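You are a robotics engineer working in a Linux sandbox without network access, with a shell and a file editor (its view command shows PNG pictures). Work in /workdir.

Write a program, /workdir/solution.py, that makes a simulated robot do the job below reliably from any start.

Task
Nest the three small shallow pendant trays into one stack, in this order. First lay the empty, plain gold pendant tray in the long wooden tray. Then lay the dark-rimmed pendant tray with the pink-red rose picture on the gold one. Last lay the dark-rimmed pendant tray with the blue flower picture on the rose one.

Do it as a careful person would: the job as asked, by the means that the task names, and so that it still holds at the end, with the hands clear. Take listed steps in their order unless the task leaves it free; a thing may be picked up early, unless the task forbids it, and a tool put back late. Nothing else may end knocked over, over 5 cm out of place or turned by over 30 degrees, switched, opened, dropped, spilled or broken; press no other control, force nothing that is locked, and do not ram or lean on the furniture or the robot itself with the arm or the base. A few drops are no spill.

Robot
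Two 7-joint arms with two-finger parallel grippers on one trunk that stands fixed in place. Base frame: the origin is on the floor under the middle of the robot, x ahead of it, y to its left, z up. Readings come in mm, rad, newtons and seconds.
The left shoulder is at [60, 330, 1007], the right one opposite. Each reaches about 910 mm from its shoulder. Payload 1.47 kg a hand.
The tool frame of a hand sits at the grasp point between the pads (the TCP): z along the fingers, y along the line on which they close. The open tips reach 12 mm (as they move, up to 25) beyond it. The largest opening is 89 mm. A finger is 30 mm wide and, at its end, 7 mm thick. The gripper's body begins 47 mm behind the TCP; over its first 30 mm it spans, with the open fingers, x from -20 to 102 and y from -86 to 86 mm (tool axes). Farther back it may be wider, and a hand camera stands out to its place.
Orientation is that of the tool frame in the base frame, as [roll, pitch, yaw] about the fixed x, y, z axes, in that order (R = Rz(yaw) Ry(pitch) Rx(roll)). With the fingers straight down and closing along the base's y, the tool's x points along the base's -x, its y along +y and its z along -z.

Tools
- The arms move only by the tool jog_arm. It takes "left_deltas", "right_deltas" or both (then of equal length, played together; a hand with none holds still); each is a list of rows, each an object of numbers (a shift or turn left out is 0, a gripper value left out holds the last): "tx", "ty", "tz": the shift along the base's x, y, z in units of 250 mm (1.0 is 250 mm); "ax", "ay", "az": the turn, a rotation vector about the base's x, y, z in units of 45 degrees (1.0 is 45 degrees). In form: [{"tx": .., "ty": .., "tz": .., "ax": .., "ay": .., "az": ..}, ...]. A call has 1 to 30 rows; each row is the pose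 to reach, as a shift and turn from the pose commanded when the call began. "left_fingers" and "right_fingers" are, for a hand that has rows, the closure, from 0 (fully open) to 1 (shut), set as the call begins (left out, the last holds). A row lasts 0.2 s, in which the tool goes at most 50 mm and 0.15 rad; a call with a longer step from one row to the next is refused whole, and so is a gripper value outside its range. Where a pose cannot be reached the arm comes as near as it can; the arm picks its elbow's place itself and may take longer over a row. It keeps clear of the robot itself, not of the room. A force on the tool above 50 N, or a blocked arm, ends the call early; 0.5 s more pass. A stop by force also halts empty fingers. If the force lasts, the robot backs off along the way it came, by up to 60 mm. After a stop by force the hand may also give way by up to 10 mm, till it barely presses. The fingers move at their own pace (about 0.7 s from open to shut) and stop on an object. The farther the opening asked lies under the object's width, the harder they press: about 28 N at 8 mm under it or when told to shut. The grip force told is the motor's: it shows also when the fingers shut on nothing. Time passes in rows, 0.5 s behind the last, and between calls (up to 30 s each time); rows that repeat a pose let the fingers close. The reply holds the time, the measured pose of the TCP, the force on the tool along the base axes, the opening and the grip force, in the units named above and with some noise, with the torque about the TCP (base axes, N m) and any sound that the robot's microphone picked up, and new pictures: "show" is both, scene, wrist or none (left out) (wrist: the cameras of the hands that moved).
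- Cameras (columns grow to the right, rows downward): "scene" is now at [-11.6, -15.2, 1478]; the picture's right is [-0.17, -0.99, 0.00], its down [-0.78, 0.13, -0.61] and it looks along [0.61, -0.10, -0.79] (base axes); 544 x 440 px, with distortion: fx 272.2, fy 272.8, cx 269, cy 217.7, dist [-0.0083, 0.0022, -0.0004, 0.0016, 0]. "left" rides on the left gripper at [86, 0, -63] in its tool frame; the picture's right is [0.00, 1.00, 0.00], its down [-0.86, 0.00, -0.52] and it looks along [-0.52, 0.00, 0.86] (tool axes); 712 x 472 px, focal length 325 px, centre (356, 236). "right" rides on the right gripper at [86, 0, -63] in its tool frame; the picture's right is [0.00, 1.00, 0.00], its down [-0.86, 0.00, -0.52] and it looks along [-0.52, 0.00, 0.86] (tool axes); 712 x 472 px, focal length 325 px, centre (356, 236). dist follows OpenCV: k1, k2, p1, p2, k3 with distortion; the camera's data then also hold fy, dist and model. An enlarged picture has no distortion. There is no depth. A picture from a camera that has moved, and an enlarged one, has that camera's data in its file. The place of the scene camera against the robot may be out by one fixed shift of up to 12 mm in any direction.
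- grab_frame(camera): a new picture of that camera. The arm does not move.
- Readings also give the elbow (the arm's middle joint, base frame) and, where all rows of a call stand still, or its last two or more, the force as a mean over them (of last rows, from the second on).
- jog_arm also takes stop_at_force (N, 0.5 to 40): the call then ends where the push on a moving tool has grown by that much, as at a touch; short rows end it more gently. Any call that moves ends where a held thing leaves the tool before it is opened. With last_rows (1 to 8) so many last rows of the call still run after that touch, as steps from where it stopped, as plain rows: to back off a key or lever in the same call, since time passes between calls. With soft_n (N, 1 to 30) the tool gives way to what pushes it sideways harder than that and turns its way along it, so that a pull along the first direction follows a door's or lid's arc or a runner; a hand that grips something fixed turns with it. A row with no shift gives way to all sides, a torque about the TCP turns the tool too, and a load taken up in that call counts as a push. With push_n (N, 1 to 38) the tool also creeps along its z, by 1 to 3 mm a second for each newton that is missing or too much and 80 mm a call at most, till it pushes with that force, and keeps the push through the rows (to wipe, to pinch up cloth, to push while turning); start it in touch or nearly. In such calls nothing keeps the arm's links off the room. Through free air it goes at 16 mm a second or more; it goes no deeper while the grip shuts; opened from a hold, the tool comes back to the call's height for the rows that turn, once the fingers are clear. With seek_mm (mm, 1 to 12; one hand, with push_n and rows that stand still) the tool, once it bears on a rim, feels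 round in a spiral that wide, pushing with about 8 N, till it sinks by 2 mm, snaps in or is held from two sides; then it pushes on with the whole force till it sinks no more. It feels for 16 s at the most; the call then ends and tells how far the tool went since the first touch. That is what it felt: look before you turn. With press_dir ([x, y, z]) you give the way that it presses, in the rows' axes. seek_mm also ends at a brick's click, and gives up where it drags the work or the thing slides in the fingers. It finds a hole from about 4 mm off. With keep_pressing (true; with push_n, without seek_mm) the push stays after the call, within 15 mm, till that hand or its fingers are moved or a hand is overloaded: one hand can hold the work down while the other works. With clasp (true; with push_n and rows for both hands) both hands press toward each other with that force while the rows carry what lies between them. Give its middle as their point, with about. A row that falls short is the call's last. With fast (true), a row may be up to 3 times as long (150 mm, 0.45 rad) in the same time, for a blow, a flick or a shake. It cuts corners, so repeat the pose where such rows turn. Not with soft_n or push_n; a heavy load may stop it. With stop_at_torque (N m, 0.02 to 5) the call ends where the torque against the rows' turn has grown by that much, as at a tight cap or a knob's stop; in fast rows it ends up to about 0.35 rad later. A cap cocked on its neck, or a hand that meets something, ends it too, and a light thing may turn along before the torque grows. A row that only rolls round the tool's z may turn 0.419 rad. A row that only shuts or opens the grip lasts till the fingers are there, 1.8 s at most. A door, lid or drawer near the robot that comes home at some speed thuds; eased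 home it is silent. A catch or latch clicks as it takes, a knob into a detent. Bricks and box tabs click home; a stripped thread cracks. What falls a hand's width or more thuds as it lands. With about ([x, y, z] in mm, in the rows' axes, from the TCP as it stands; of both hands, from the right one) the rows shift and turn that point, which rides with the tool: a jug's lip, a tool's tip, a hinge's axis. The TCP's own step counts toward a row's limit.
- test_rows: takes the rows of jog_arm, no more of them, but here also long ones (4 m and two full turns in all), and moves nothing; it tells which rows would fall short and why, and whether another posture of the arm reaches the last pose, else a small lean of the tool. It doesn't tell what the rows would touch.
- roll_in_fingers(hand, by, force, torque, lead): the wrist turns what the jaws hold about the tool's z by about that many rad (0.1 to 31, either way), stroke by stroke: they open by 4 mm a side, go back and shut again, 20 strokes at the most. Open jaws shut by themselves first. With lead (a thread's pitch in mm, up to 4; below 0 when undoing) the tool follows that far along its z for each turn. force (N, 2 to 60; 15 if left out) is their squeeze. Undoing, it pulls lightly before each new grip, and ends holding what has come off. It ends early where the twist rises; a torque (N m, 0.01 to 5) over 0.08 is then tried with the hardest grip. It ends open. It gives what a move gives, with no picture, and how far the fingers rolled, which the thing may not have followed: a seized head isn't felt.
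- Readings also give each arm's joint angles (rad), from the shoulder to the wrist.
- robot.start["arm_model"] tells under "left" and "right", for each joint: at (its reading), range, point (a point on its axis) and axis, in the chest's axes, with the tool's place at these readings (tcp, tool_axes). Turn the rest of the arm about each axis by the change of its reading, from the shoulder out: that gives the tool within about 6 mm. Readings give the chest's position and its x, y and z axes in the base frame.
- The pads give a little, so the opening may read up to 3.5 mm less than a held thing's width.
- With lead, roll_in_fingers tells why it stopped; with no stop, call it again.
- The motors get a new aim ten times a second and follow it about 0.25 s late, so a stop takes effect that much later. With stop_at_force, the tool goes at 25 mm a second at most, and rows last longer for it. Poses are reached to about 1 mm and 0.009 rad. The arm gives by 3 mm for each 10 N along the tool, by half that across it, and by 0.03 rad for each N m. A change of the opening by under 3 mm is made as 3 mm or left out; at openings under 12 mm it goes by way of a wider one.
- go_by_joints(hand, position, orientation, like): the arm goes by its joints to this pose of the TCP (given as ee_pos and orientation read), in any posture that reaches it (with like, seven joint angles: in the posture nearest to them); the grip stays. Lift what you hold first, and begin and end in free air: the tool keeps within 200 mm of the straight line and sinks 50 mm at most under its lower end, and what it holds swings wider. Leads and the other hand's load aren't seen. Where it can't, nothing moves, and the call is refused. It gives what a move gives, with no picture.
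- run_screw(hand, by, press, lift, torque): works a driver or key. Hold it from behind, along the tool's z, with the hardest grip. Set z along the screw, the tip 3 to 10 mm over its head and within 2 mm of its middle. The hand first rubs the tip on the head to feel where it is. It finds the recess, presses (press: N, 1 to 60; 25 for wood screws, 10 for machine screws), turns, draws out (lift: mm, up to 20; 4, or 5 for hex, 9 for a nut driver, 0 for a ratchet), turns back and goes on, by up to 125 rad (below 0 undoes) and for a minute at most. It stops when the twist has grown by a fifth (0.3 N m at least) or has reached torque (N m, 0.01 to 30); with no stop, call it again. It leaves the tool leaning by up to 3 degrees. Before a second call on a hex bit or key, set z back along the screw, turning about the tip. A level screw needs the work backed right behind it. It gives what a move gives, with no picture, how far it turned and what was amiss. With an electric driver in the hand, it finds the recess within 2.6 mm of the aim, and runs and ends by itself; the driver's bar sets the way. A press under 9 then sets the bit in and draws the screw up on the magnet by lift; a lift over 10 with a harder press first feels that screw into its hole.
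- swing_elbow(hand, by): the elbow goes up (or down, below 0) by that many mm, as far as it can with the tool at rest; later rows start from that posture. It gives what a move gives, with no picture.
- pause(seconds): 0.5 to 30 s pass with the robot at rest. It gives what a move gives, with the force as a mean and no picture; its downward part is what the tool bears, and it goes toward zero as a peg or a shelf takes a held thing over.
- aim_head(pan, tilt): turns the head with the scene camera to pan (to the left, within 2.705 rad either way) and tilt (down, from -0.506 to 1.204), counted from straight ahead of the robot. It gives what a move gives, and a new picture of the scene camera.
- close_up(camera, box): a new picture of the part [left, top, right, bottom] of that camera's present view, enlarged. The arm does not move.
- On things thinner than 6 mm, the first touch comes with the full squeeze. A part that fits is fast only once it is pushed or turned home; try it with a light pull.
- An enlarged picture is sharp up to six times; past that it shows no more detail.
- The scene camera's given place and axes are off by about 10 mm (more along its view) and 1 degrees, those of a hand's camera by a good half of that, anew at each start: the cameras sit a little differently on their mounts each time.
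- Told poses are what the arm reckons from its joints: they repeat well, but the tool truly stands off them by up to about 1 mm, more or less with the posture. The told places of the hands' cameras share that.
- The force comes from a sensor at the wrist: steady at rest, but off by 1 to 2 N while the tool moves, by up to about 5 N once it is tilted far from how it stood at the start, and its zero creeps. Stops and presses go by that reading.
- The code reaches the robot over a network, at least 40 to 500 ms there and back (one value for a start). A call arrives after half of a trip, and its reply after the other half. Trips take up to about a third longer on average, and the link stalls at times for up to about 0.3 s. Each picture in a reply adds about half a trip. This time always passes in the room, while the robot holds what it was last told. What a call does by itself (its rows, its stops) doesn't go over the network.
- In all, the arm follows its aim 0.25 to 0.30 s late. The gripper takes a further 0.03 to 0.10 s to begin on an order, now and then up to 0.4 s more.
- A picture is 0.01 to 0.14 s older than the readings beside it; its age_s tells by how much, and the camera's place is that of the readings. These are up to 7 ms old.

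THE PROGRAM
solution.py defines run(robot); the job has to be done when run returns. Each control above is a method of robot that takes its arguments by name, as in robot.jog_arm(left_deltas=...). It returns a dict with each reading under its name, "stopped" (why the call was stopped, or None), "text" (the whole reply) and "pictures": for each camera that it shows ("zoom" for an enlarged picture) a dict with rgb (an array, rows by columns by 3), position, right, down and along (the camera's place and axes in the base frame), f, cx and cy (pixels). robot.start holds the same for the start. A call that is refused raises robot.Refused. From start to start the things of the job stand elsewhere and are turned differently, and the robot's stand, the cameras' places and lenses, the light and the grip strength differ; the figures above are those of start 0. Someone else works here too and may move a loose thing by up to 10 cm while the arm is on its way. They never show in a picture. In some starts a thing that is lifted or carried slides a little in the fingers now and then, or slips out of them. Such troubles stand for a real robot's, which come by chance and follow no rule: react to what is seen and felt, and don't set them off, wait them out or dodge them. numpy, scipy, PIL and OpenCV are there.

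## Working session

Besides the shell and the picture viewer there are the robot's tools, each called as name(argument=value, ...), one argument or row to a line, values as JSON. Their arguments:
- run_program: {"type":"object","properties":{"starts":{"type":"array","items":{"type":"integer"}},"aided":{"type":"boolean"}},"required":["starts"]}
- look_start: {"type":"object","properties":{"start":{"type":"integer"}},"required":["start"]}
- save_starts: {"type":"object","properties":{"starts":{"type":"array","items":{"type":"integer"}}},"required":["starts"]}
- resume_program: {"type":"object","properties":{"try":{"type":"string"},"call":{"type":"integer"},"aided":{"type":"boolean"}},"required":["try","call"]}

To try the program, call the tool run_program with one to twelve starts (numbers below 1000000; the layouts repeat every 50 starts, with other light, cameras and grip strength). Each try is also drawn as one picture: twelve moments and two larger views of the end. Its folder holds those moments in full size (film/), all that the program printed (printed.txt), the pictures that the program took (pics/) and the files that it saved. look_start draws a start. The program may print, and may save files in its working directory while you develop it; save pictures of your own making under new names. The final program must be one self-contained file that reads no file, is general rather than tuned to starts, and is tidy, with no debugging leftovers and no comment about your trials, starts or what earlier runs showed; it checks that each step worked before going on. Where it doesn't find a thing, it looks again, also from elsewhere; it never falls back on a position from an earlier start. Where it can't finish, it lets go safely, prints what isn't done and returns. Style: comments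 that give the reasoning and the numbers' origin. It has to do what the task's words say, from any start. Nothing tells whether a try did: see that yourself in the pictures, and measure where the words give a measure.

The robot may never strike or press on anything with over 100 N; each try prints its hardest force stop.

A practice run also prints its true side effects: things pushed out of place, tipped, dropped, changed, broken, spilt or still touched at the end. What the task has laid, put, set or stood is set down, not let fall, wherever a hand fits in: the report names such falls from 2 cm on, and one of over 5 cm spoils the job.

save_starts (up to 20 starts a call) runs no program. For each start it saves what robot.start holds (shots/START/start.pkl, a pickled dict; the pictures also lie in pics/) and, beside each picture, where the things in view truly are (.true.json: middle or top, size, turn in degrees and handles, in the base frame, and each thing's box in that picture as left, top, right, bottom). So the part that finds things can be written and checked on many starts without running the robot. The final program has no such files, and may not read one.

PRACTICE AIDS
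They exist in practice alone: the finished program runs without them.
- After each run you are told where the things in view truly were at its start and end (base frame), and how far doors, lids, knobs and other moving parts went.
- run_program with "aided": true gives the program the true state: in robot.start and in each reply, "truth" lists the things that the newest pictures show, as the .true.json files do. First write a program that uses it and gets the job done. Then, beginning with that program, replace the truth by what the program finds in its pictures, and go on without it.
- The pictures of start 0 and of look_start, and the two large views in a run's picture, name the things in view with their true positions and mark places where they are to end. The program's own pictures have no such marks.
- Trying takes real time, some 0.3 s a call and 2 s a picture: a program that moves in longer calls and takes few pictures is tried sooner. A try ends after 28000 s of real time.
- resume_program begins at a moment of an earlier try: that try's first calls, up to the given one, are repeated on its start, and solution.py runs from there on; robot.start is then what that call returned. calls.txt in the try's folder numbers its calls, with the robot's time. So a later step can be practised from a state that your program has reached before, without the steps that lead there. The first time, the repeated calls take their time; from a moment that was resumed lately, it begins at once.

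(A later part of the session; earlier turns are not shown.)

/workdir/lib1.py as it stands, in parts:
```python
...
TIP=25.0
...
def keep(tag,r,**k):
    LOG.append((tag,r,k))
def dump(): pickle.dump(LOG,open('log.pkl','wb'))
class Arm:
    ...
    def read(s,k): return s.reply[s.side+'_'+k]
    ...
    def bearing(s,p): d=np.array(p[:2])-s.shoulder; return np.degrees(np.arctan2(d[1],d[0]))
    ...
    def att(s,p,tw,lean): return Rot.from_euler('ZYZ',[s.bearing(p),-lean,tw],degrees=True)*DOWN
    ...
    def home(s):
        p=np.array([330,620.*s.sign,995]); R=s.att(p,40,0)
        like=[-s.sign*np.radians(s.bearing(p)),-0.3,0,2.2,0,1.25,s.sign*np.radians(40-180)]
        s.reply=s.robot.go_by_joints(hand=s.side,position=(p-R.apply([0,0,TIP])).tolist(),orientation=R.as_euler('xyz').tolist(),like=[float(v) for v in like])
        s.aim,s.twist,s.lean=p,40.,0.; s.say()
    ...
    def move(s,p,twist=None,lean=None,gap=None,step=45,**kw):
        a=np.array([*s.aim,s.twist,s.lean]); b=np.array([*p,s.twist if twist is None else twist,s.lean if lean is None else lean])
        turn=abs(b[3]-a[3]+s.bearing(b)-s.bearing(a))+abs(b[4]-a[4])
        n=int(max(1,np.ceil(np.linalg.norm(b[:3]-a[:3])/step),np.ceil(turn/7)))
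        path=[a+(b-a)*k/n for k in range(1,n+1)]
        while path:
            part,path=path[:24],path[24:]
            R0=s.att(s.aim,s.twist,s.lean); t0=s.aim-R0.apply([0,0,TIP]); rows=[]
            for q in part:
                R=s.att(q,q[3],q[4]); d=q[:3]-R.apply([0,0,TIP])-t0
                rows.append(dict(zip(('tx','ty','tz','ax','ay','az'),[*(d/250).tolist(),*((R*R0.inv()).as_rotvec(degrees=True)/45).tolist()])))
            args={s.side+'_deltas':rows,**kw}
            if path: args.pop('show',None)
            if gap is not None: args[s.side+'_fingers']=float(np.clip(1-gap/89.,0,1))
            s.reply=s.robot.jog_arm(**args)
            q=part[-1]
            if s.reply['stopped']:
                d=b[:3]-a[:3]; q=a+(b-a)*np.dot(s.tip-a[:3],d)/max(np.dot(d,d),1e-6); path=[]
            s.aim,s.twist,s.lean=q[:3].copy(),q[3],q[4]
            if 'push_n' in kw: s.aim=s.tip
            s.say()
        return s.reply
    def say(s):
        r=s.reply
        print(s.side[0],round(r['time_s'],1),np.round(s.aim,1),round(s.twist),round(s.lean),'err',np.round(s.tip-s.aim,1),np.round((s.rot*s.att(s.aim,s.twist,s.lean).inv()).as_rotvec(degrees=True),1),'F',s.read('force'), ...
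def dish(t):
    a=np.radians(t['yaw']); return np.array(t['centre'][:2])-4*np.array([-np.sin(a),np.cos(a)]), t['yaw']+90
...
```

View /workdir/v/a.png

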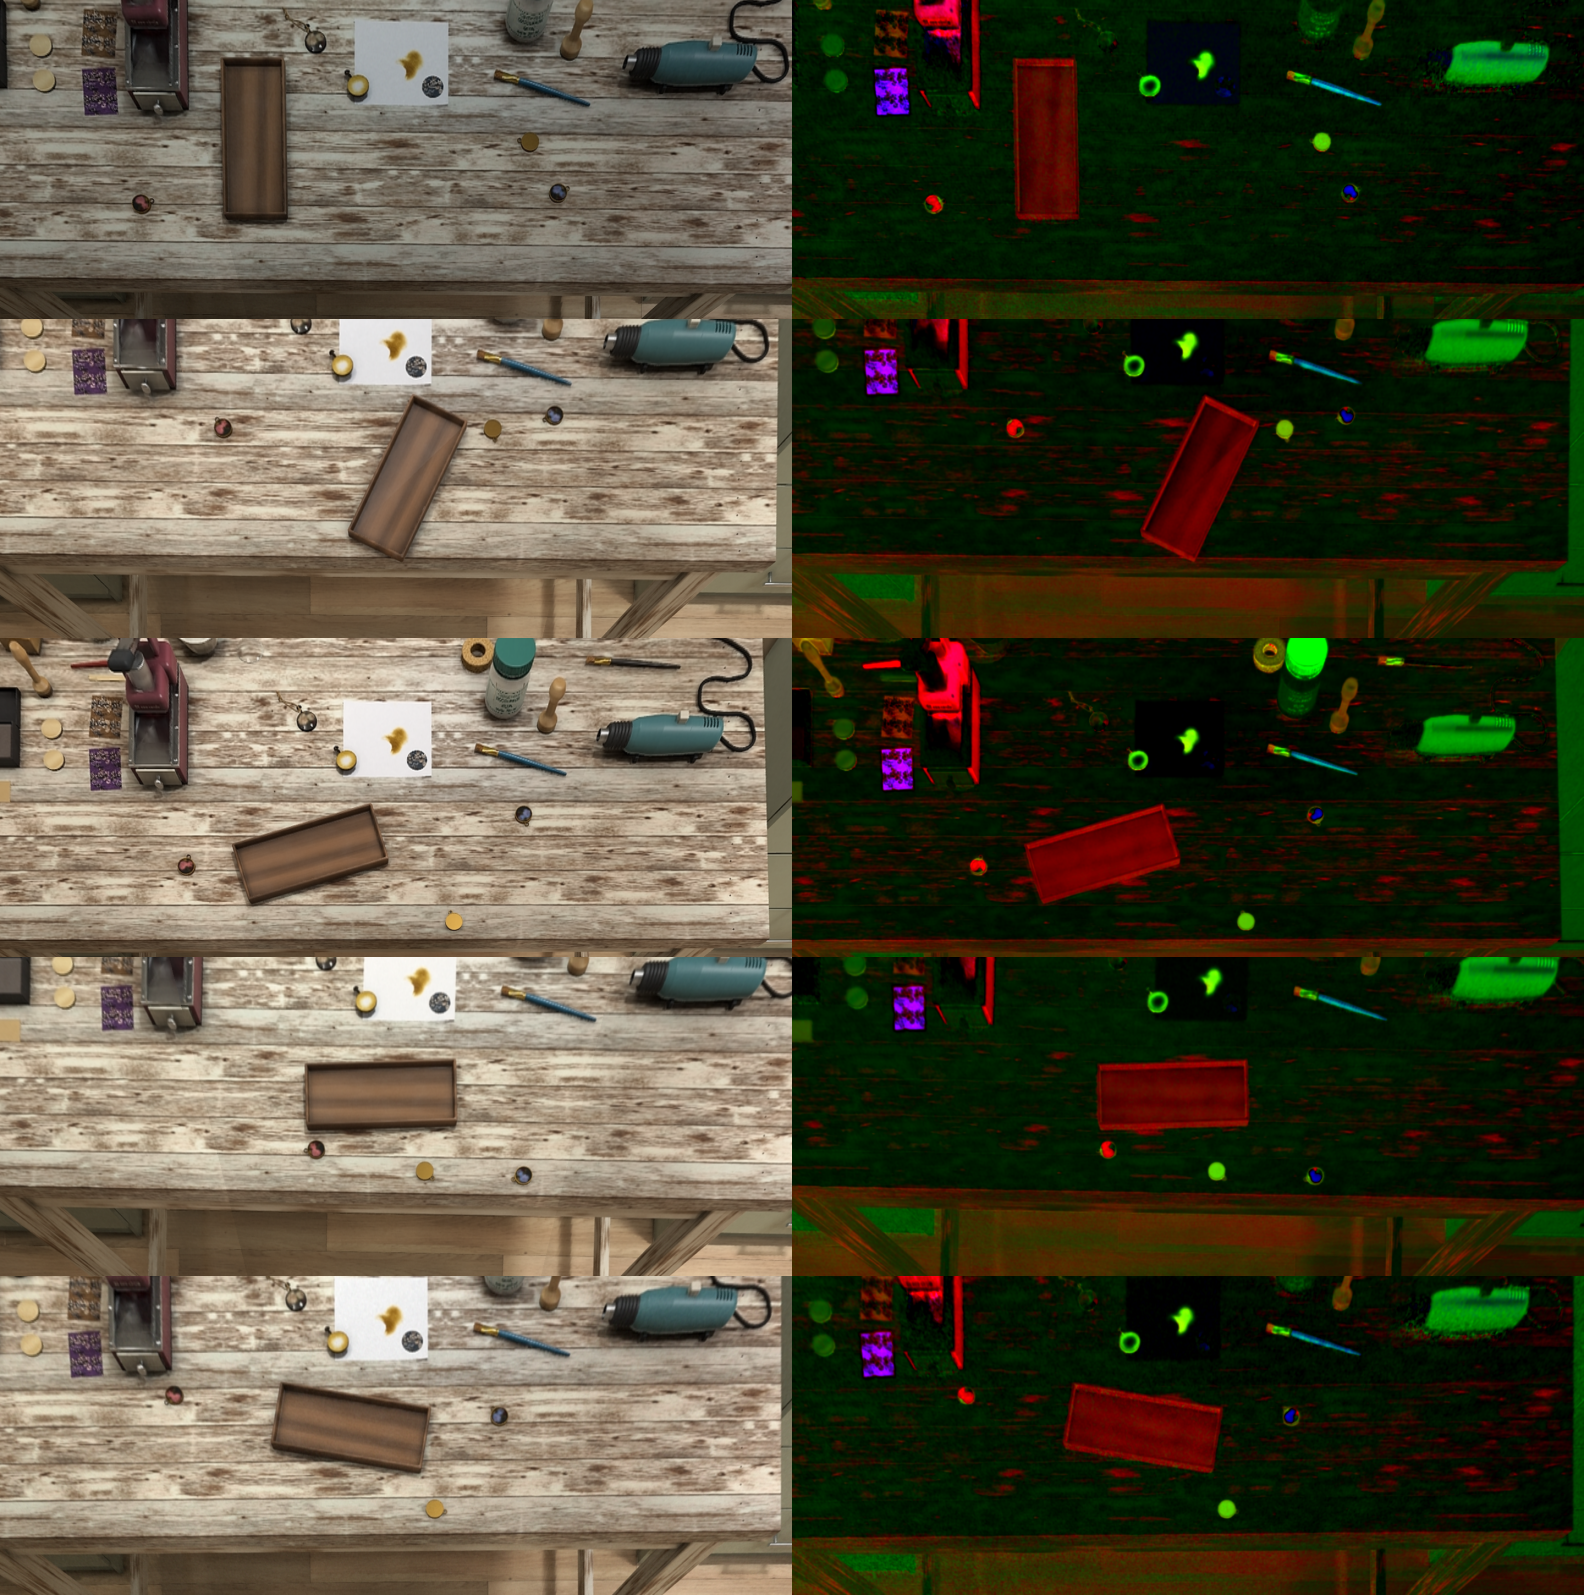

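```bash
cd /workdir; python3 - <<'E'
s=open('lib1.py').read()
s=s.replace("R0=s.att(s.aim,s.twist,s.lean); t0=s.aim-R0.apply([0,0,TIP]); rows=[]","R0=s.att(s.aim,s.twist,s.lean); t0=(s.aim if np.linalg.norm(a[:3]-b[:3])<0.01 else s.tip)-R0.apply([0,0,TIP]); rows=[]")
s=s.replace("LOG=[]","LOG=[]\n_F=open('debug.txt','w')\ndef dbg(*a): print(*a,file=_F,flush=True)")
s=s.replace("        print(s.side[0]","        dbg(s.side[0]")
open('lib1.py','w').write(s)
E
cat lib1.py > solution.py; cat >> solution.py <<'E'
def run(robot):
    try: job(robot)
    finally: dump()
def job(robot):
    arms=[Arm(robot,'left'),Arm(robot,'right')]
    for a in arms: a.home()
    a=arms[1]; n='bluebell pendant'; T={}
    def see(tag=''):
        r=robot.grab_frame(camera='right')
        for t in r['truth']: T[t['name']]=t
        t=T[n]; print(tag,t['centre'],t['yaw'],t['tilt']); keep(tag,r); return dish(t)
    def pick(c,tw,gap=50):
        a.move([*a.aim[:2],max(a.aim[2],800)]); a.move([*c,800],tw,0,gap=gap); a.move([*c,771]); a.move([*c,752],step=2,stop_at_force=2); a.move(a.aim,gap=22); a.move([*c,785],step=8)
        print('  gap',a.read('finger_gap'))
    a.move([600,-250,900]); c,e=see('start')
    for off in (45,65,90):
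        tw=(e+off-a.bearing(c)-30)%180+30
        pick(c,tw,56); see('held %d'%off)
        a.move([*c,752],step=2,stop_at_force=1.5); a.move(a.aim,gap=56); a.move([*c,820]); c,e=see('down')
    w=np.array(T['work tray']['top'][:2]); ya=np.radians(T['work tray']['yaw']); out=-np.array([-np.sin(ya),np.cos(ya)])
    for off in (62,57,48,42):
        for k in range(3):
            tw=(e-a.bearing(c)-30)%180+30
            pick(c,tw)
            if a.read('finger_gap')>29: break
            c,e=see('missed')
        p=w+out*off
        a.move([*p,785],step=20); a.move(a.aim,gap=50); a.move([*p,830]); c,e=see('dropped at %d'%off)
        s=np.dot(c-w,out); d=out*(1 if s>52.5 else -1); print('  across',s)
        tw=(np.degrees(np.arctan2(d[1],d[0]))+90-a.bearing(c)-30)%180+30
        p=c+7*d
        a.move([*p,830],tw,gap=0); a.move([*p,790]); a.move([*p,755],step=2,stop_at_force=1.5); print('  touch',a.tip)
        a.move(a.aim+[0,0,0.0],push_n=2); a.move(a.aim+[*(d*(45 if s>52.5 else 30)),0],step=3,push_n=2); print('  end',a.tip)
        a.move([*a.aim[:2],830]); c,e=see('slid')
        if off==57 or off==48: pass
E
```

```text
(no output)
```

run_program(
  starts=[8],
  aided=true,
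)

```text
start 8: the program ran to its end; ended at 152 s after 120 calls; force stops 1, the hardest at 50 N; side effects: none; picture: runs/009_start8/film.png
truly, at the start (base frame, mm): empty pendant tray middle [652.0, -338.0, 761.0], turned -49.0 degrees; work tray top [600.0, -29.0, 764.0], turned -4.0 degrees; rose pendant middle [560.0, 308.0, 761.0], turned 109.0 degrees; bluebell pendant middle [569.0, -232.0, 761.0], turned 104.0 degrees; wooden work tray middle [600.0, -29.0, 767.0], turned -4.0 degrees; ochre-inked charm middle [811.0, 47.0, 764.0], turned -52.0 degrees
truly, at the end (base frame, mm): empty pendant tray middle [652.0, -338.0, 761.0], turned -49.0 degrees; work tray top [618.0, -52.0, 764.0], turned -1.0 degrees; rose pendant middle [560.0, 308.0, 761.0], turned 109.0 degrees; bluebell pendant middle [596.0, -53.0, 765.0], turned 107.0 degrees; wooden work tray middle [618.0, -52.0, 767.0], turned -1.0 degrees; ochre-inked charm middle [811.0, 47.0, 764.0], turned -52.0 degrees; navy backing disc middle [812.0, -91.0, 761.0], turned -90.0 degrees; ink-stained scrap paper middle [853.0, -35.0, 760.0], its own corners [[780.0, 48.0, 760.0], [779.0, -118.0, 763.0], [925.0, -119.0, 760.0], [926.0, 47.0, 763.0]], 100% lying open; flat glue brush middle [808.0, -285.0, 764.0], turned 73.0 degrees; finished flower charm middle [893.0, 121.0, 764.0], turned -62.0 degrees; twine loop middle [914.0, 148.0, 761.0]; twine loop middle [920.0, 146.0, 761.0]; lid middle [925.0, -255.0, 830.0], turned -90.0 degrees; decoupage glue jar middle [925.0, -255.0, 796.0], turned -90.0 degrees; twine knot middle [933.0, 168.0, 763.0], turned -90.0 degrees; felt-faced presser middle [880.0, -335.0, 792.0], turned -90.0 degrees
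truly, parts that move: heat tool switch slides from 0 (shut) to 10 (open) mm: 0 at the start, 0 to 0 on the way, 0 at the end
start [569.0, -232.0, 761.0] 104.0 0
  gap 31.7
held 45 [570.0, -233.0, 784.0] 117.0 0
down [569.0, -233.0, 761.0] 117.0 0
  gap 30.8
held 65 [568.0, -232.0, 781.0] 125.0 6
down [569.0, -230.0, 761.0] 125.0 0
  gap 22.3
held 90 [562.0, -236.0, 761.0] 123.0 0
down [562.0, -236.0, 761.0] 123.0 0
  gap 32.0
dropped at 62 [593.0, -97.0, 768.0] 134.0 31
  across 65.35007143196734
  touch [ 595.1756241  -101.29956725  769.50061689]
  end [ 592.52962751 -146.47982878  759.50034421]
slid [593.0, -97.0, 768.0] 133.0 30
  gap 22.0
missed [594.0, -107.0, 768.0] 121.0 28
  gap 22.0
missed [599.0, -121.0, 761.0] 112.0 0
  gap 22.0
missed [600.0, -134.0, 761.0] 103.0 0
dropped at 57 [600.0, -134.0, 761.0] 103.0 0
  across 103.57473845839061
  touch [ 603.38023161 -139.14178504  762.60019652]
  end [ 600.54508374 -184.88115769  762.40070347]
slid [599.0, -168.0, 761.0] 99.0 0
  gap 32.0
dropped at 48 [592.0, -78.0, 765.0] 107.0 0
  across 48.005218454503186
  touch [596.42719412 -70.46787796 766.70034421]
  end [598.04898897 -40.74105375 765.60008171]
slid [593.0, -65.0, 765.0] 107.0 0
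  gap 32.0
dropped at 42 [594.0, -72.0, 765.0] 105.0 0
  across 42.01152038580857
  touch [598.85215007 -64.06304462 766.80008171]
  end [600.59905746 -34.14210558 766.80023171]
slid [596.0, -53.0, 765.0] 107.0 0
```

```bash
cd /workdir; ls; ls runs; cat lib1.py; cat vis0.py data.py mont.py
```

```text
collect.py
data.py
lib0.py
lib1.py
mont.py
pics
runs
shots
show.sh
solution.py
start0
tab.py
v
vis0.py
002_start0
003_start13
004_start13
005_start13
006_start1
006_start13
006_start15
006_start5
007_start1
007_start15
008_start10
008_start14
008_start2
008_start3
008_start4
008_start8
009_start8
import numpy as np, pickle, cv2
from scipy.spatial.transform import Rotation as Rot
DOWN = Rot.from_matrix(np.diag([-1.0, 1.0, -1.0]))
TIP=25.0
LOG=[]
_F=open('debug.txt','w')
def dbg(*a): print(*a,file=_F,flush=True)
def keep(tag,r,**k):
    LOG.append((tag,r,k))
def dump(): pickle.dump(LOG,open('log.pkl','wb'))
class Arm:
    def __init__(s,robot,side):
        s.robot,s.side=robot,side
        s.shoulder=np.array(robot.start['arm_model'][side]['point'][0][:2]); s.sign=1 if side=='left' else -1
        s.reply=robot.start
    def read(s,k): return s.reply[s.side+'_'+k]
    @property
    def rot(s): return Rot.from_euler('xyz',s.read('orientation'))
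    @property
    def tip(s): return np.array(s.read('ee_pos'))+s.rot.apply([0,0,TIP])
    def bearing(s,p): d=np.array(p[:2])-s.shoulder; return np.degrees(np.arctan2(d[1],d[0]))
    def dist(s,p): return np.linalg.norm(np.array(p[:2])-s.shoulder)
    def att(s,p,tw,lean): return Rot.from_euler('ZYZ',[s.bearing(p),-lean,tw],degrees=True)*DOWN
    def clip(s,p,r):
        p=np.array(p,float); d=s.dist(p)
        if d>r: p[:2]=s.shoulder+(p[:2]-s.shoulder)*r/d
        return p
    def home(s):
        p=np.array([330,620.*s.sign,995]); R=s.att(p,40,0)
        like=[-s.sign*np.radians(s.bearing(p)),-0.3,0,2.2,0,1.25,s.sign*np.radians(40-180)]
        s.reply=s.robot.go_by_joints(hand=s.side,position=(p-R.apply([0,0,TIP])).tolist(),orientation=R.as_euler('xyz').tolist(),like=[float(v) for v in like])
        s.aim,s.twist,s.lean=p,40.,0.; s.say()
    def park(s):
        s.move([*s.aim[:2],max(s.aim[2],860)] if s.lean else s.clip([*s.aim[:2],max(s.aim[2],860)],690)); s.move([330,620.*s.sign,995],40,0,gap=89)
    def move(s,p,twist=None,lean=None,gap=None,step=45,**kw):
        a=np.array([*s.aim,s.twist,s.lean]); b=np.array([*p,s.twist if twist is None else twist,s.lean if lean is None else lean])
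        turn=abs(b[3]-a[3]+s.bearing(b)-s.bearing(a))+abs(b[4]-a[4])
        n=int(max(1,np.ceil(np.linalg.norm(b[:3]-a[:3])/step),np.ceil(turn/7)))
        path=[a+(b-a)*k/n for k in range(1,n+1)]
        while path:
            part,path=path[:24],path[24:]
            R0=s.att(s.aim,s.twist,s.lean); t0=(s.aim if np.linalg.norm(a[:3]-b[:3])<0.01 else s.tip)-R0.apply([0,0,TIP]); rows=[]
            for q in part:
                R=s.att(q,q[3],q[4]); d=q[:3]-R.apply([0,0,TIP])-t0
                rows.append(dict(zip(('tx','ty','tz','ax','ay','az'),[*(d/250).tolist(),*((R*R0.inv()).as_rotvec(degrees=True)/45).tolist()])))
            args={s.side+'_deltas':rows,**kw}
            if path: args.pop('show',None)
            if gap is not None: args[s.side+'_fingers']=float(np.clip(1-gap/89.,0,1))
            s.reply=s.robot.jog_arm(**args)
            q=part[-1]
            if s.reply['stopped']:
                d=b[:3]-a[:3]; q=a+(b-a)*np.dot(s.tip-a[:3],d)/max(np.dot(d,d),1e-6); path=[]
            s.aim,s.twist,s.lean=q[:3].copy(),q[3],q[4]
            if 'push_n' in kw: s.aim=s.tip
            s.say()
        return s.reply
    def say(s):
        r=s.reply
        dbg(s.side[0],round(r['time_s'],1),np.round(s.aim,1),round(s.twist),round(s.lean),'err',np.round(s.tip-s.aim,1),np.round((s.rot*s.att(s.aim,s.twist,s.lean).inv()).as_rotvec(degrees=True),1),'F',s.read('force'),'gap',s.read('finger_gap'),s.read('grip_force'),'q',np.round(s.read('joint angles'),2),(r['stopped'] or '')[:90],[l for l in r['text'].split('\n') if 'reach' in l or 'sound' in l or 'heard' in l] or '')
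def dish(t):
    a=np.radians(t['yaw']); return np.array(t['centre'][:2])-4*np.array([-np.sin(a),np.cos(a)]), t['yaw']+90
def tr(r): print([ (t['name'][:5],t['centre'],t.get('yaw'),t.get('tilt')) for t in r['truth'] if 'pendant' in t['name'] ])
def project(pic,P):
    d=np.atleast_2d(P)-pic['position']; z=d@pic['along']
    return np.stack([pic['cx']+pic['f']*(d@pic['right'])/z,pic['cy']+pic.get('fy',pic['f'])*(d@pic['down'])/z],-1)
import numpy as np, cv2
def project(pic,P):
    d=np.asarray(P,float)-pic['position']; z=np.maximum(d@pic['along'],1e-3)
    return np.stack([pic['cx']+pic['f']*(d@pic['right'])/z,pic['cy']+pic.get('fy',pic['f'])*(d@pic['down'])/z],-1)
def sample(pic,P,img=None):
    uv=project(pic,P).astype(np.float32)-0.5
    img=pic['rgb'].astype(np.float32) if img is None else img
    h,w=img.shape[:2]
    seen=(uv[...,0]>=0)&(uv[...,0]<=w-1)&(uv[...,1]>=0)&(uv[...,1]<=h-1)
    return cv2.remap(img,uv[...,0],uv[...,1],cv2.INTER_LINEAR,borderMode=cv2.BORDER_REPLICATE),seen
def plan(pics,x0,x1,y0,y1,z,res=1.0):
    X,Y=np.meshgrid(np.arange(x0,x1,res),np.arange(y0,y1,res),indexing='ij')
    P=np.stack([X,Y,np.full_like(X,z)],-1)
    out=np.zeros(X.shape+(3,),np.float32); S=np.zeros(X.shape,bool)
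    for p in pics:
        im,s=sample(p,P); out[s&~S]=im[s&~S]; S|=s
    return out,S
def uv(im,off=8):
    L=np.log(im+off); return L[...,1]-L[...,2], L[...,0]-L[...,1]
import pickle,glob,numpy as np
RUNS=sorted(glob.glob('/workdir/runs/007_*')+glob.glob('/workdir/runs/008_*'))
def load(d): return pickle.load(open(d+'/log.pkl','rb'))
def pic(r):
    p=r['pictures']; return p.get('zoom') or p.get('left') or p.get('right') or p['scene']
def dish(t):
    a=np.radians(t['yaw']); return np.array([*(np.array(t['centre'][:2])-4*np.array([-np.sin(a),np.cos(a)])),t['foot_top_z'][1]])
import pickle,numpy as np,sys,cv2
from PIL import Image
def mont(ims,cols,out,scale=1.0):
    if scale!=1: ims=[cv2.resize(i,None,fx=scale,fy=scale,interpolation=cv2.INTER_AREA if scale<1 else cv2.INTER_CUBIC) for i in ims]
    H=max(i.shape[0] for i in ims); W=max(i.shape[1] for i in ims)
    rows=-(-len(ims)//cols); M=np.zeros((rows*H,cols*W,3),np.uint8)
    for k,i in enumerate(ims): M[k//cols*H:k//cols*H+i.shape[0],k%cols*W:k%cols*W+i.shape[1]]=i
    Image.fromarray(M).save(out)
if __name__=='__main__':
    L=pickle.load(open(sys.argv[1]+'/log.pkl','rb'))
    P=lambda i:list(L[i][1]['pictures'].values())[0]['rgb']
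    g=float(sys.argv[5]) if len(sys.argv)>5 else 1
    mont([(255*(P(int(i))/255.)**g).astype(np.uint8) for i in sys.argv[2].split(',')],int(sys.argv[3]),'v/a.png',float(sys.argv[4]) if len(sys.argv)>4 else 1)
```

```bash
cd /workdir; cat collect.py | sed -n 1,400p; cat solution.py | tail -80
```

```text
import numpy as np, pickle, cv2
from scipy.spatial.transform import Rotation as Rot
DOWN = Rot.from_matrix(np.diag([-1.0, 1.0, -1.0]))
TIP=25.0
LOG=[]
def keep(tag,r,**k):
    LOG.append((tag,r,k))
def dump(): pickle.dump(LOG,open('log.pkl','wb'))
class Arm:
    def __init__(s,robot,side):
        s.robot,s.side=robot,side
        s.shoulder=np.array(robot.start['arm_model'][side]['point'][0][:2]); s.sign=1 if side=='left' else -1
        s.reply=robot.start
    def read(s,k): return s.reply[s.side+'_'+k]
    @property
    def rot(s): return Rot.from_euler('xyz',s.read('orientation'))
    @property
    def tip(s): return np.array(s.read('ee_pos'))+s.rot.apply([0,0,TIP])
    def bearing(s,p): d=np.array(p[:2])-s.shoulder; return np.degrees(np.arctan2(d[1],d[0]))
    def dist(s,p): return np.linalg.norm(np.array(p[:2])-s.shoulder)
    def att(s,p,tw,lean): return Rot.from_euler('ZYZ',[s.bearing(p),-lean,tw],degrees=True)*DOWN
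    def clip(s,p,r):
        p=np.array(p,float); d=s.dist(p)
        if d>r: p[:2]=s.shoulder+(p[:2]-s.shoulder)*r/d
        return p
    def home(s):
        p=np.array([330,620.*s.sign,995]); R=s.att(p,40,0)
        like=[-s.sign*np.radians(s.bearing(p)),-0.3,0,2.2,0,1.25,s.sign*np.radians(40-180)]
        s.reply=s.robot.go_by_joints(hand=s.side,position=(p-R.apply([0,0,TIP])).tolist(),orientation=R.as_euler('xyz').tolist(),like=[float(v) for v in like])
        s.aim,s.twist,s.lean=p,40.,0.; s.say()
    def park(s):
        s.move([*s.aim[:2],max(s.aim[2],860)] if s.lean else s.clip([*s.aim[:2],max(s.aim[2],860)],690)); s.move([330,620.*s.sign,995],40,0,gap=89)
    def move(s,p,twist=None,lean=None,gap=None,step=45,**kw):
        a=np.array([*s.aim,s.twist,s.lean]); b=np.array([*p,s.twist if twist is None else twist,s.lean if lean is None else lean])
        turn=abs(b[3]-a[3]+s.bearing(b)-s.bearing(a))+abs(b[4]-a[4])
        n=int(max(1,np.ceil(np.linalg.norm(b[:3]-a[:3])/step),np.ceil(turn/7)))
        path=[a+(b-a)*k/n for k in range(1,n+1)]
        while path:
            part,path=path[:24],path[24:]
            R0=s.att(s.aim,s.twist,s.lean); t0=s.aim-R0.apply([0,0,TIP]); rows=[]
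            for q in part:
                R=s.att(q,q[3],q[4]); d=q[:3]-R.apply([0,0,TIP])-t0
                rows.append(dict(zip(('tx','ty','tz','ax','ay','az'),[*(d/250).tolist(),*((R*R0.inv()).as_rotvec(degrees=True)/45).tolist()])))
            args={s.side+'_deltas':rows,**kw}
            if path: args.pop('show',None)
            if gap is not None: args[s.side+'_fingers']=float(np.clip(1-gap/89.,0,1))
            s.reply=s.robot.jog_arm(**args)
            q=part[-1]
            if s.reply['stopped']:
                d=b[:3]-a[:3]; q=a+(b-a)*np.dot(s.tip-a[:3],d)/max(np.dot(d,d),1e-6); path=[]
            s.aim,s.twist,s.lean=q[:3].copy(),q[3],q[4]
            if 'push_n' in kw: s.aim=s.tip
            s.say()
        return s.reply
    def say(s):
        r=s.reply
        print(s.side[0],round(r['time_s'],1),np.round(s.aim,1),round(s.twist),round(s.lean),'err',np.round(s.tip-s.aim,1),np.round((s.rot*s.att(s.aim,s.twist,s.lean).inv()).as_rotvec(degrees=True),1),'F',s.read('force'),'gap',s.read('finger_gap'),s.read('grip_force'),'q',np.round(s.read('joint angles'),2),(r['stopped'] or '')[:90],[l for l in r['text'].split('\n') if 'reach' in l or 'sound' in l or 'heard' in l] or '')
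def dish(t):
    a=np.radians(t['yaw']); return np.array(t['centre'][:2])-4*np.array([-np.sin(a),np.cos(a)]), t['yaw']+90
def tr(r): print([ (t['name'][:5],t['centre'],t.get('yaw'),t.get('tilt')) for t in r['truth'] if 'pendant' in t['name'] ])
def project(pic,P):
    d=np.atleast_2d(P)-pic['position']; z=d@pic['along']
    return np.stack([pic['cx']+pic['f']*(d@pic['right'])/z,pic['cy']+pic.get('fy',pic['f'])*(d@pic['down'])/z],-1)
NAMES=['empty pendant tray','rose pendant','bluebell pendant']
def run(robot):
    try: job(robot)
    finally: dump()
def job(robot):
    arms=[Arm(robot,'left'),Arm(robot,'right')]
    for a in arms: a.home()
    r=robot.aim_head(pan=0,tilt=0.75); keep('head',r); sc=r['pictures']['scene']
    T={}
    def upd(r):
        for t in r.get('truth',[]):
            if 'yaw' in t: T[t['name']]=t
    upd(r)
    for y in (470,0,-470):
        uv=project(sc,np.array([[x,y+dy,760] for x in (430,980) for dy in (-270,270)]))
        keep('tile',robot.close_up(camera='scene',box=[int(v) for v in (*np.maximum(uv.min(0),0),*np.minimum(uv.max(0),[544,440]))]))
    def look(a,tag,P=None,half=30,**k):
        r=robot.grab_frame(camera=a.side) if 'pictures' not in a.reply or a.side not in a.reply['pictures'] else a.reply
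        upd(r); tr(r); keep(tag,r,arm=a.reply,side=a.side,**k)
        if P is not None: zoom(a,tag,P,half,**k)
    def zoom(a,tag,P,half=30,**k):
        pic=a.reply['pictures'][a.side]
        uv=project(pic,np.array([[P[0]+half*np.cos(t),P[1]+half*np.sin(t),P[2]] for t in np.arange(12)*np.pi/6]))
        box=[int(v) for v in (*np.maximum(uv.min(0),0),*np.minimum(uv.max(0),[712,472]))]
        if box[2]-box[0]>10 and box[3]-box[1]>10:
            keep(tag+'z',robot.close_up(camera=a.side,box=box),arm={k:v for k,v in a.reply.items() if k!='pictures'},side=a.side,P=P,**k)
    w=np.array(T['work tray']['top'],float); ya=np.radians(T['work tray']['yaw'])
    spots=[w[:2]+t*np.array([np.cos(ya),np.sin(ya)]) for t in range(-70,71,10)]
    spot=min(spots,key=lambda p:sum(max(0,a.dist(p)-680) for a in arms)+5*max(0,min(a.dist(p) for a in arms)-680)+0.05*np.linalg.norm(p-w[:2]))
    top=764; first=True
    for n in NAMES:
        for attempt in range(5):
            c,e=dish(T[n]); 
            ok=[a for a in arms if a.dist(c)<700 and a.dist(spot)<700]
            a=min(ok or arms,key=lambda a:a.dist(c))
            print('==',n,attempt,a.side,c,a.dist(c),a.dist(spot))
            for o in arms:
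                if o is not a and o.aim[0]>340: o.park()
            if first:
                a.move(a.clip([*w[:2],960],660),40,0,gap=89,show='wrist'); look(a,'tray'); first=False
            a.move(a.clip([*c,890],680),40,0,gap=89,show='wrist'); look(a,'high',[*c,762],name=n)
            c,e=dish(T[n])
            if a.dist(c)>700:
                lean=max(20,np.degrees(np.arcsin((a.dist(c)-670)/260)))
                u=(c-a.shoulder)/a.dist(c); p=c+u*14*np.cos(np.radians(lean)); z=763+15*np.sin(np.radians(lean))
                a.move(a.clip([*c,890],680),180,0,gap=0)
                a.move([*p,z+45],180,lean,show='wrist'); look(a,'draglook',[*c,762],name=n)
                a.move([*p,z+8]); a.move([*p,z-8],step=2,stop_at_force=2)
                goal=a.aim-[*(u*(a.dist(c)-670)),0]
                if a.side=='left': a.move(goal-[0,0,0.5],step=8)
                else: a.move(goal,step=8,push_n=2)
                a.move(a.aim+[0,0,45],show='wrist'); look(a,'dragged'); print('drag wanted',c-u*(a.dist(c)-670),'got',dish(T[n]))
                a.move(a.clip([*a.aim[:2],890],680),180,0)
                continue
            tw=min((t for t in range(20,341,2) if abs((a.bearing(c)+t-e+90)%180-90)<12),key=lambda t:min(t,360-t))
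            a.move(a.aim,tw)
            a.move([*c,797],tw,gap=45,show='wrist'); look(a,'low',[*c,762],name=n)
            c2,e=dish(T[n])
            if np.linalg.norm(c2-c)>3: continue
            base=T[n]['centre'][2]-1
            a.move([*c,base+7]); a.move([*c,base-8],step=2,stop_at_force=2,show='wrist'); look(a,'touch',[*c,762],name=n)
            a.move(a.aim,gap=22)
            a.move([*c,785],step=8)
            if a.read('finger_gap')<29: print('MISSED'); a.move([*c,850],gap=89); continue
            relay=a.dist(spot)>700
            to=np.array([620,0.]) if relay else spot
            if relay:
                cand=[np.array([x,y]) for x in range(580,700,10) for y in range(-200,200,10) if all(o.dist([x,y])<690 for o in arms)]
                def clr(p):
                    d=p-w[:2]; l=[abs(d@[np.cos(ya),np.sin(ya)])-135,abs(d@[-np.sin(ya),np.cos(ya)])-55]; return max(l)
                to=max(cand,key=lambda p:min(clr(p),60))
            ptw=40 if a.twist<180 else 320
            back=a.att(to,ptw,0).apply([1,0,0])[:2]
            a.move([*(to-28*back),785],ptw,step=25,show='wrist'); look(a,'sight',[*(to-14*back),778],half=48,name=n)
            if a.read('finger_gap')<29: print('LOST'); a.move([*a.aim[:2],850],gap=89,show='wrist'); look(a,'lost'); continue
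            a.move([*to,785],step=10); a.move([*to,top+5],step=8); a.move([*to,752],step=1.5,stop_at_force=1.5)
            a.move(a.aim,gap=45); a.move([*to,812],step=15,show='wrist'); look(a,'placed',[*to,top+3],name=n)
            a.move(a.clip([*to,880],690),gap=89)
            if not relay: top+=3; break
    for a in arms: a.park()
    keep('end',robot.close_up(camera='scene',box=[200,170,340,280]))
    def bearing(s,p): d=np.array(p[:2])-s.shoulder; return np.degrees(np.arctan2(d[1],d[0]))
    def dist(s,p): return np.linalg.norm(np.array(p[:2])-s.shoulder)
    def att(s,p,tw,lean): return Rot.from_euler('ZYZ',[s.bearing(p),-lean,tw],degrees=True)*DOWN
    def clip(s,p,r):
        p=np.array(p,float); d=s.dist(p)
        if d>r: p[:2]=s.shoulder+(p[:2]-s.shoulder)*r/d
        return p
    def home(s):
        p=np.array([330,620.*s.sign,995]); R=s.att(p,40,0)
        like=[-s.sign*np.radians(s.bearing(p)),-0.3,0,2.2,0,1.25,s.sign*np.radians(40-180)]
        s.reply=s.robot.go_by_joints(hand=s.side,position=(p-R.apply([0,0,TIP])).tolist(),orientation=R.as_euler('xyz').tolist(),like=[float(v) for v in like])
        s.aim,s.twist,s.lean=p,40.,0.; s.say()
    def park(s):
        s.move([*s.aim[:2],max(s.aim[2],860)] if s.lean else s.clip([*s.aim[:2],max(s.aim[2],860)],690)); s.move([330,620.*s.sign,995],40,0,gap=89)
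    def move(s,p,twist=None,lean=None,gap=None,step=45,**kw):
        a=np.array([*s.aim,s.twist,s.lean]); b=np.array([*p,s.twist if twist is None else twist,s.lean if lean is None else lean])
        turn=abs(b[3]-a[3]+s.bearing(b)-s.bearing(a))+abs(b[4]-a[4])
        n=int(max(1,np.ceil(np.linalg.norm(b[:3]-a[:3])/step),np.ceil(turn/7)))
        path=[a+(b-a)*k/n for k in range(1,n+1)]
        while path:
            part,path=path[:24],path[24:]
            R0=s.att(s.aim,s.twist,s.lean); t0=(s.aim if np.linalg.norm(a[:3]-b[:3])<0.01 else s.tip)-R0.apply([0,0,TIP]); rows=[]
            for q in part:
                R=s.att(q,q[3],q[4]); d=q[:3]-R.apply([0,0,TIP])-t0
                rows.append(dict(zip(('tx','ty','tz','ax','ay','az'),[*(d/250).tolist(),*((R*R0.inv()).as_rotvec(degrees=True)/45).tolist()])))
            args={s.side+'_deltas':rows,**kw}
            if path: args.pop('show',None)
            if gap is not None: args[s.side+'_fingers']=float(np.clip(1-gap/89.,0,1))
            s.reply=s.robot.jog_arm(**args)
            q=part[-1]
            if s.reply['stopped']:
                d=b[:3]-a[:3]; q=a+(b-a)*np.dot(s.tip-a[:3],d)/max(np.dot(d,d),1e-6); path=[]
            s.aim,s.twist,s.lean=q[:3].copy(),q[3],q[4]
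            if 'push_n' in kw: s.aim=s.tip
            s.say()
        return s.reply
    def say(s):
        r=s.reply
        dbg(s.side[0],round(r['time_s'],1),np.round(s.aim,1),round(s.twist),round(s.lean),'err',np.round(s.tip-s.aim,1),np.round((s.rot*s.att(s.aim,s.twist,s.lean).inv()).as_rotvec(degrees=True),1),'F',s.read('force'),'gap',s.read('finger_gap'),s.read('grip_force'),'q',np.round(s.read('joint angles'),2),(r['stopped'] or '')[:90],[l for l in r['text'].split('\n') if 'reach' in l or 'sound' in l or 'heard' in l] or '')
def dish(t):
    a=np.radians(t['yaw']); return np.array(t['centre'][:2])-4*np.array([-np.sin(a),np.cos(a)]), t['yaw']+90
def tr(r): print([ (t['name'][:5],t['centre'],t.get('yaw'),t.get('tilt')) for t in r['truth'] if 'pendant' in t['name'] ])
def project(pic,P):
    d=np.atleast_2d(P)-pic['position']; z=d@pic['along']
    return np.stack([pic['cx']+pic['f']*(d@pic['right'])/z,pic['cy']+pic.get('fy',pic['f'])*(d@pic['down'])/z],-1)
def run(robot):
    try: job(robot)
    finally: dump()
def job(robot):
    arms=[Arm(robot,'left'),Arm(robot,'right')]
    for a in arms: a.home()
    a=arms[1]; n='bluebell pendant'; T={}
    def see(tag=''):
        r=robot.grab_frame(camera='right')
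        for t in r['truth']: T[t['name']]=t
        t=T[n]; print(tag,t['centre'],t['yaw'],t['tilt']); keep(tag,r); return dish(t)
    def pick(c,tw,gap=50):
        a.move([*a.aim[:2],max(a.aim[2],800)]); a.move([*c,800],tw,0,gap=gap); a.move([*c,771]); a.move([*c,752],step=2,stop_at_force=2); a.move(a.aim,gap=22); a.move([*c,785],step=8)
        print('  gap',a.read('finger_gap'))
    a.move([600,-250,900]); c,e=see('start')
    for off in (45,65,90):
        tw=(e+off-a.bearing(c)-30)%180+30
        pick(c,tw,56); see('held %d'%off)
        a.move([*c,752],step=2,stop_at_force=1.5); a.move(a.aim,gap=56); a.move([*c,820]); c,e=see('down')
    w=np.array(T['work tray']['top'][:2]); ya=np.radians(T['work tray']['yaw']); out=-np.array([-np.sin(ya),np.cos(ya)])
    for off in (62,57,48,42):
        for k in range(3):
            tw=(e-a.bearing(c)-30)%180+30
            pick(c,tw)
            if a.read('finger_gap')>29: break
            c,e=see('missed')
        p=w+out*off
        a.move([*p,785],step=20); a.move(a.aim,gap=50); a.move([*p,830]); c,e=see('dropped at %d'%off)
        s=np.dot(c-w,out); d=out*(1 if s>52.5 else -1); print('  across',s)
        tw=(np.degrees(np.arctan2(d[1],d[0]))+90-a.bearing(c)-30)%180+30
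        p=c+7*d
        a.move([*p,830],tw,gap=0); a.move([*p,790]); a.move([*p,755],step=2,stop_at_force=1.5); print('  touch',a.tip)
        a.move(a.aim+[0,0,0.0],push_n=2); a.move(a.aim+[*(d*(45 if s>52.5 else 30)),0],step=3,push_n=2); print('  end',a.tip)
        a.move([*a.aim[:2],830]); c,e=see('slid')
        if off==57 or off==48: pass
```

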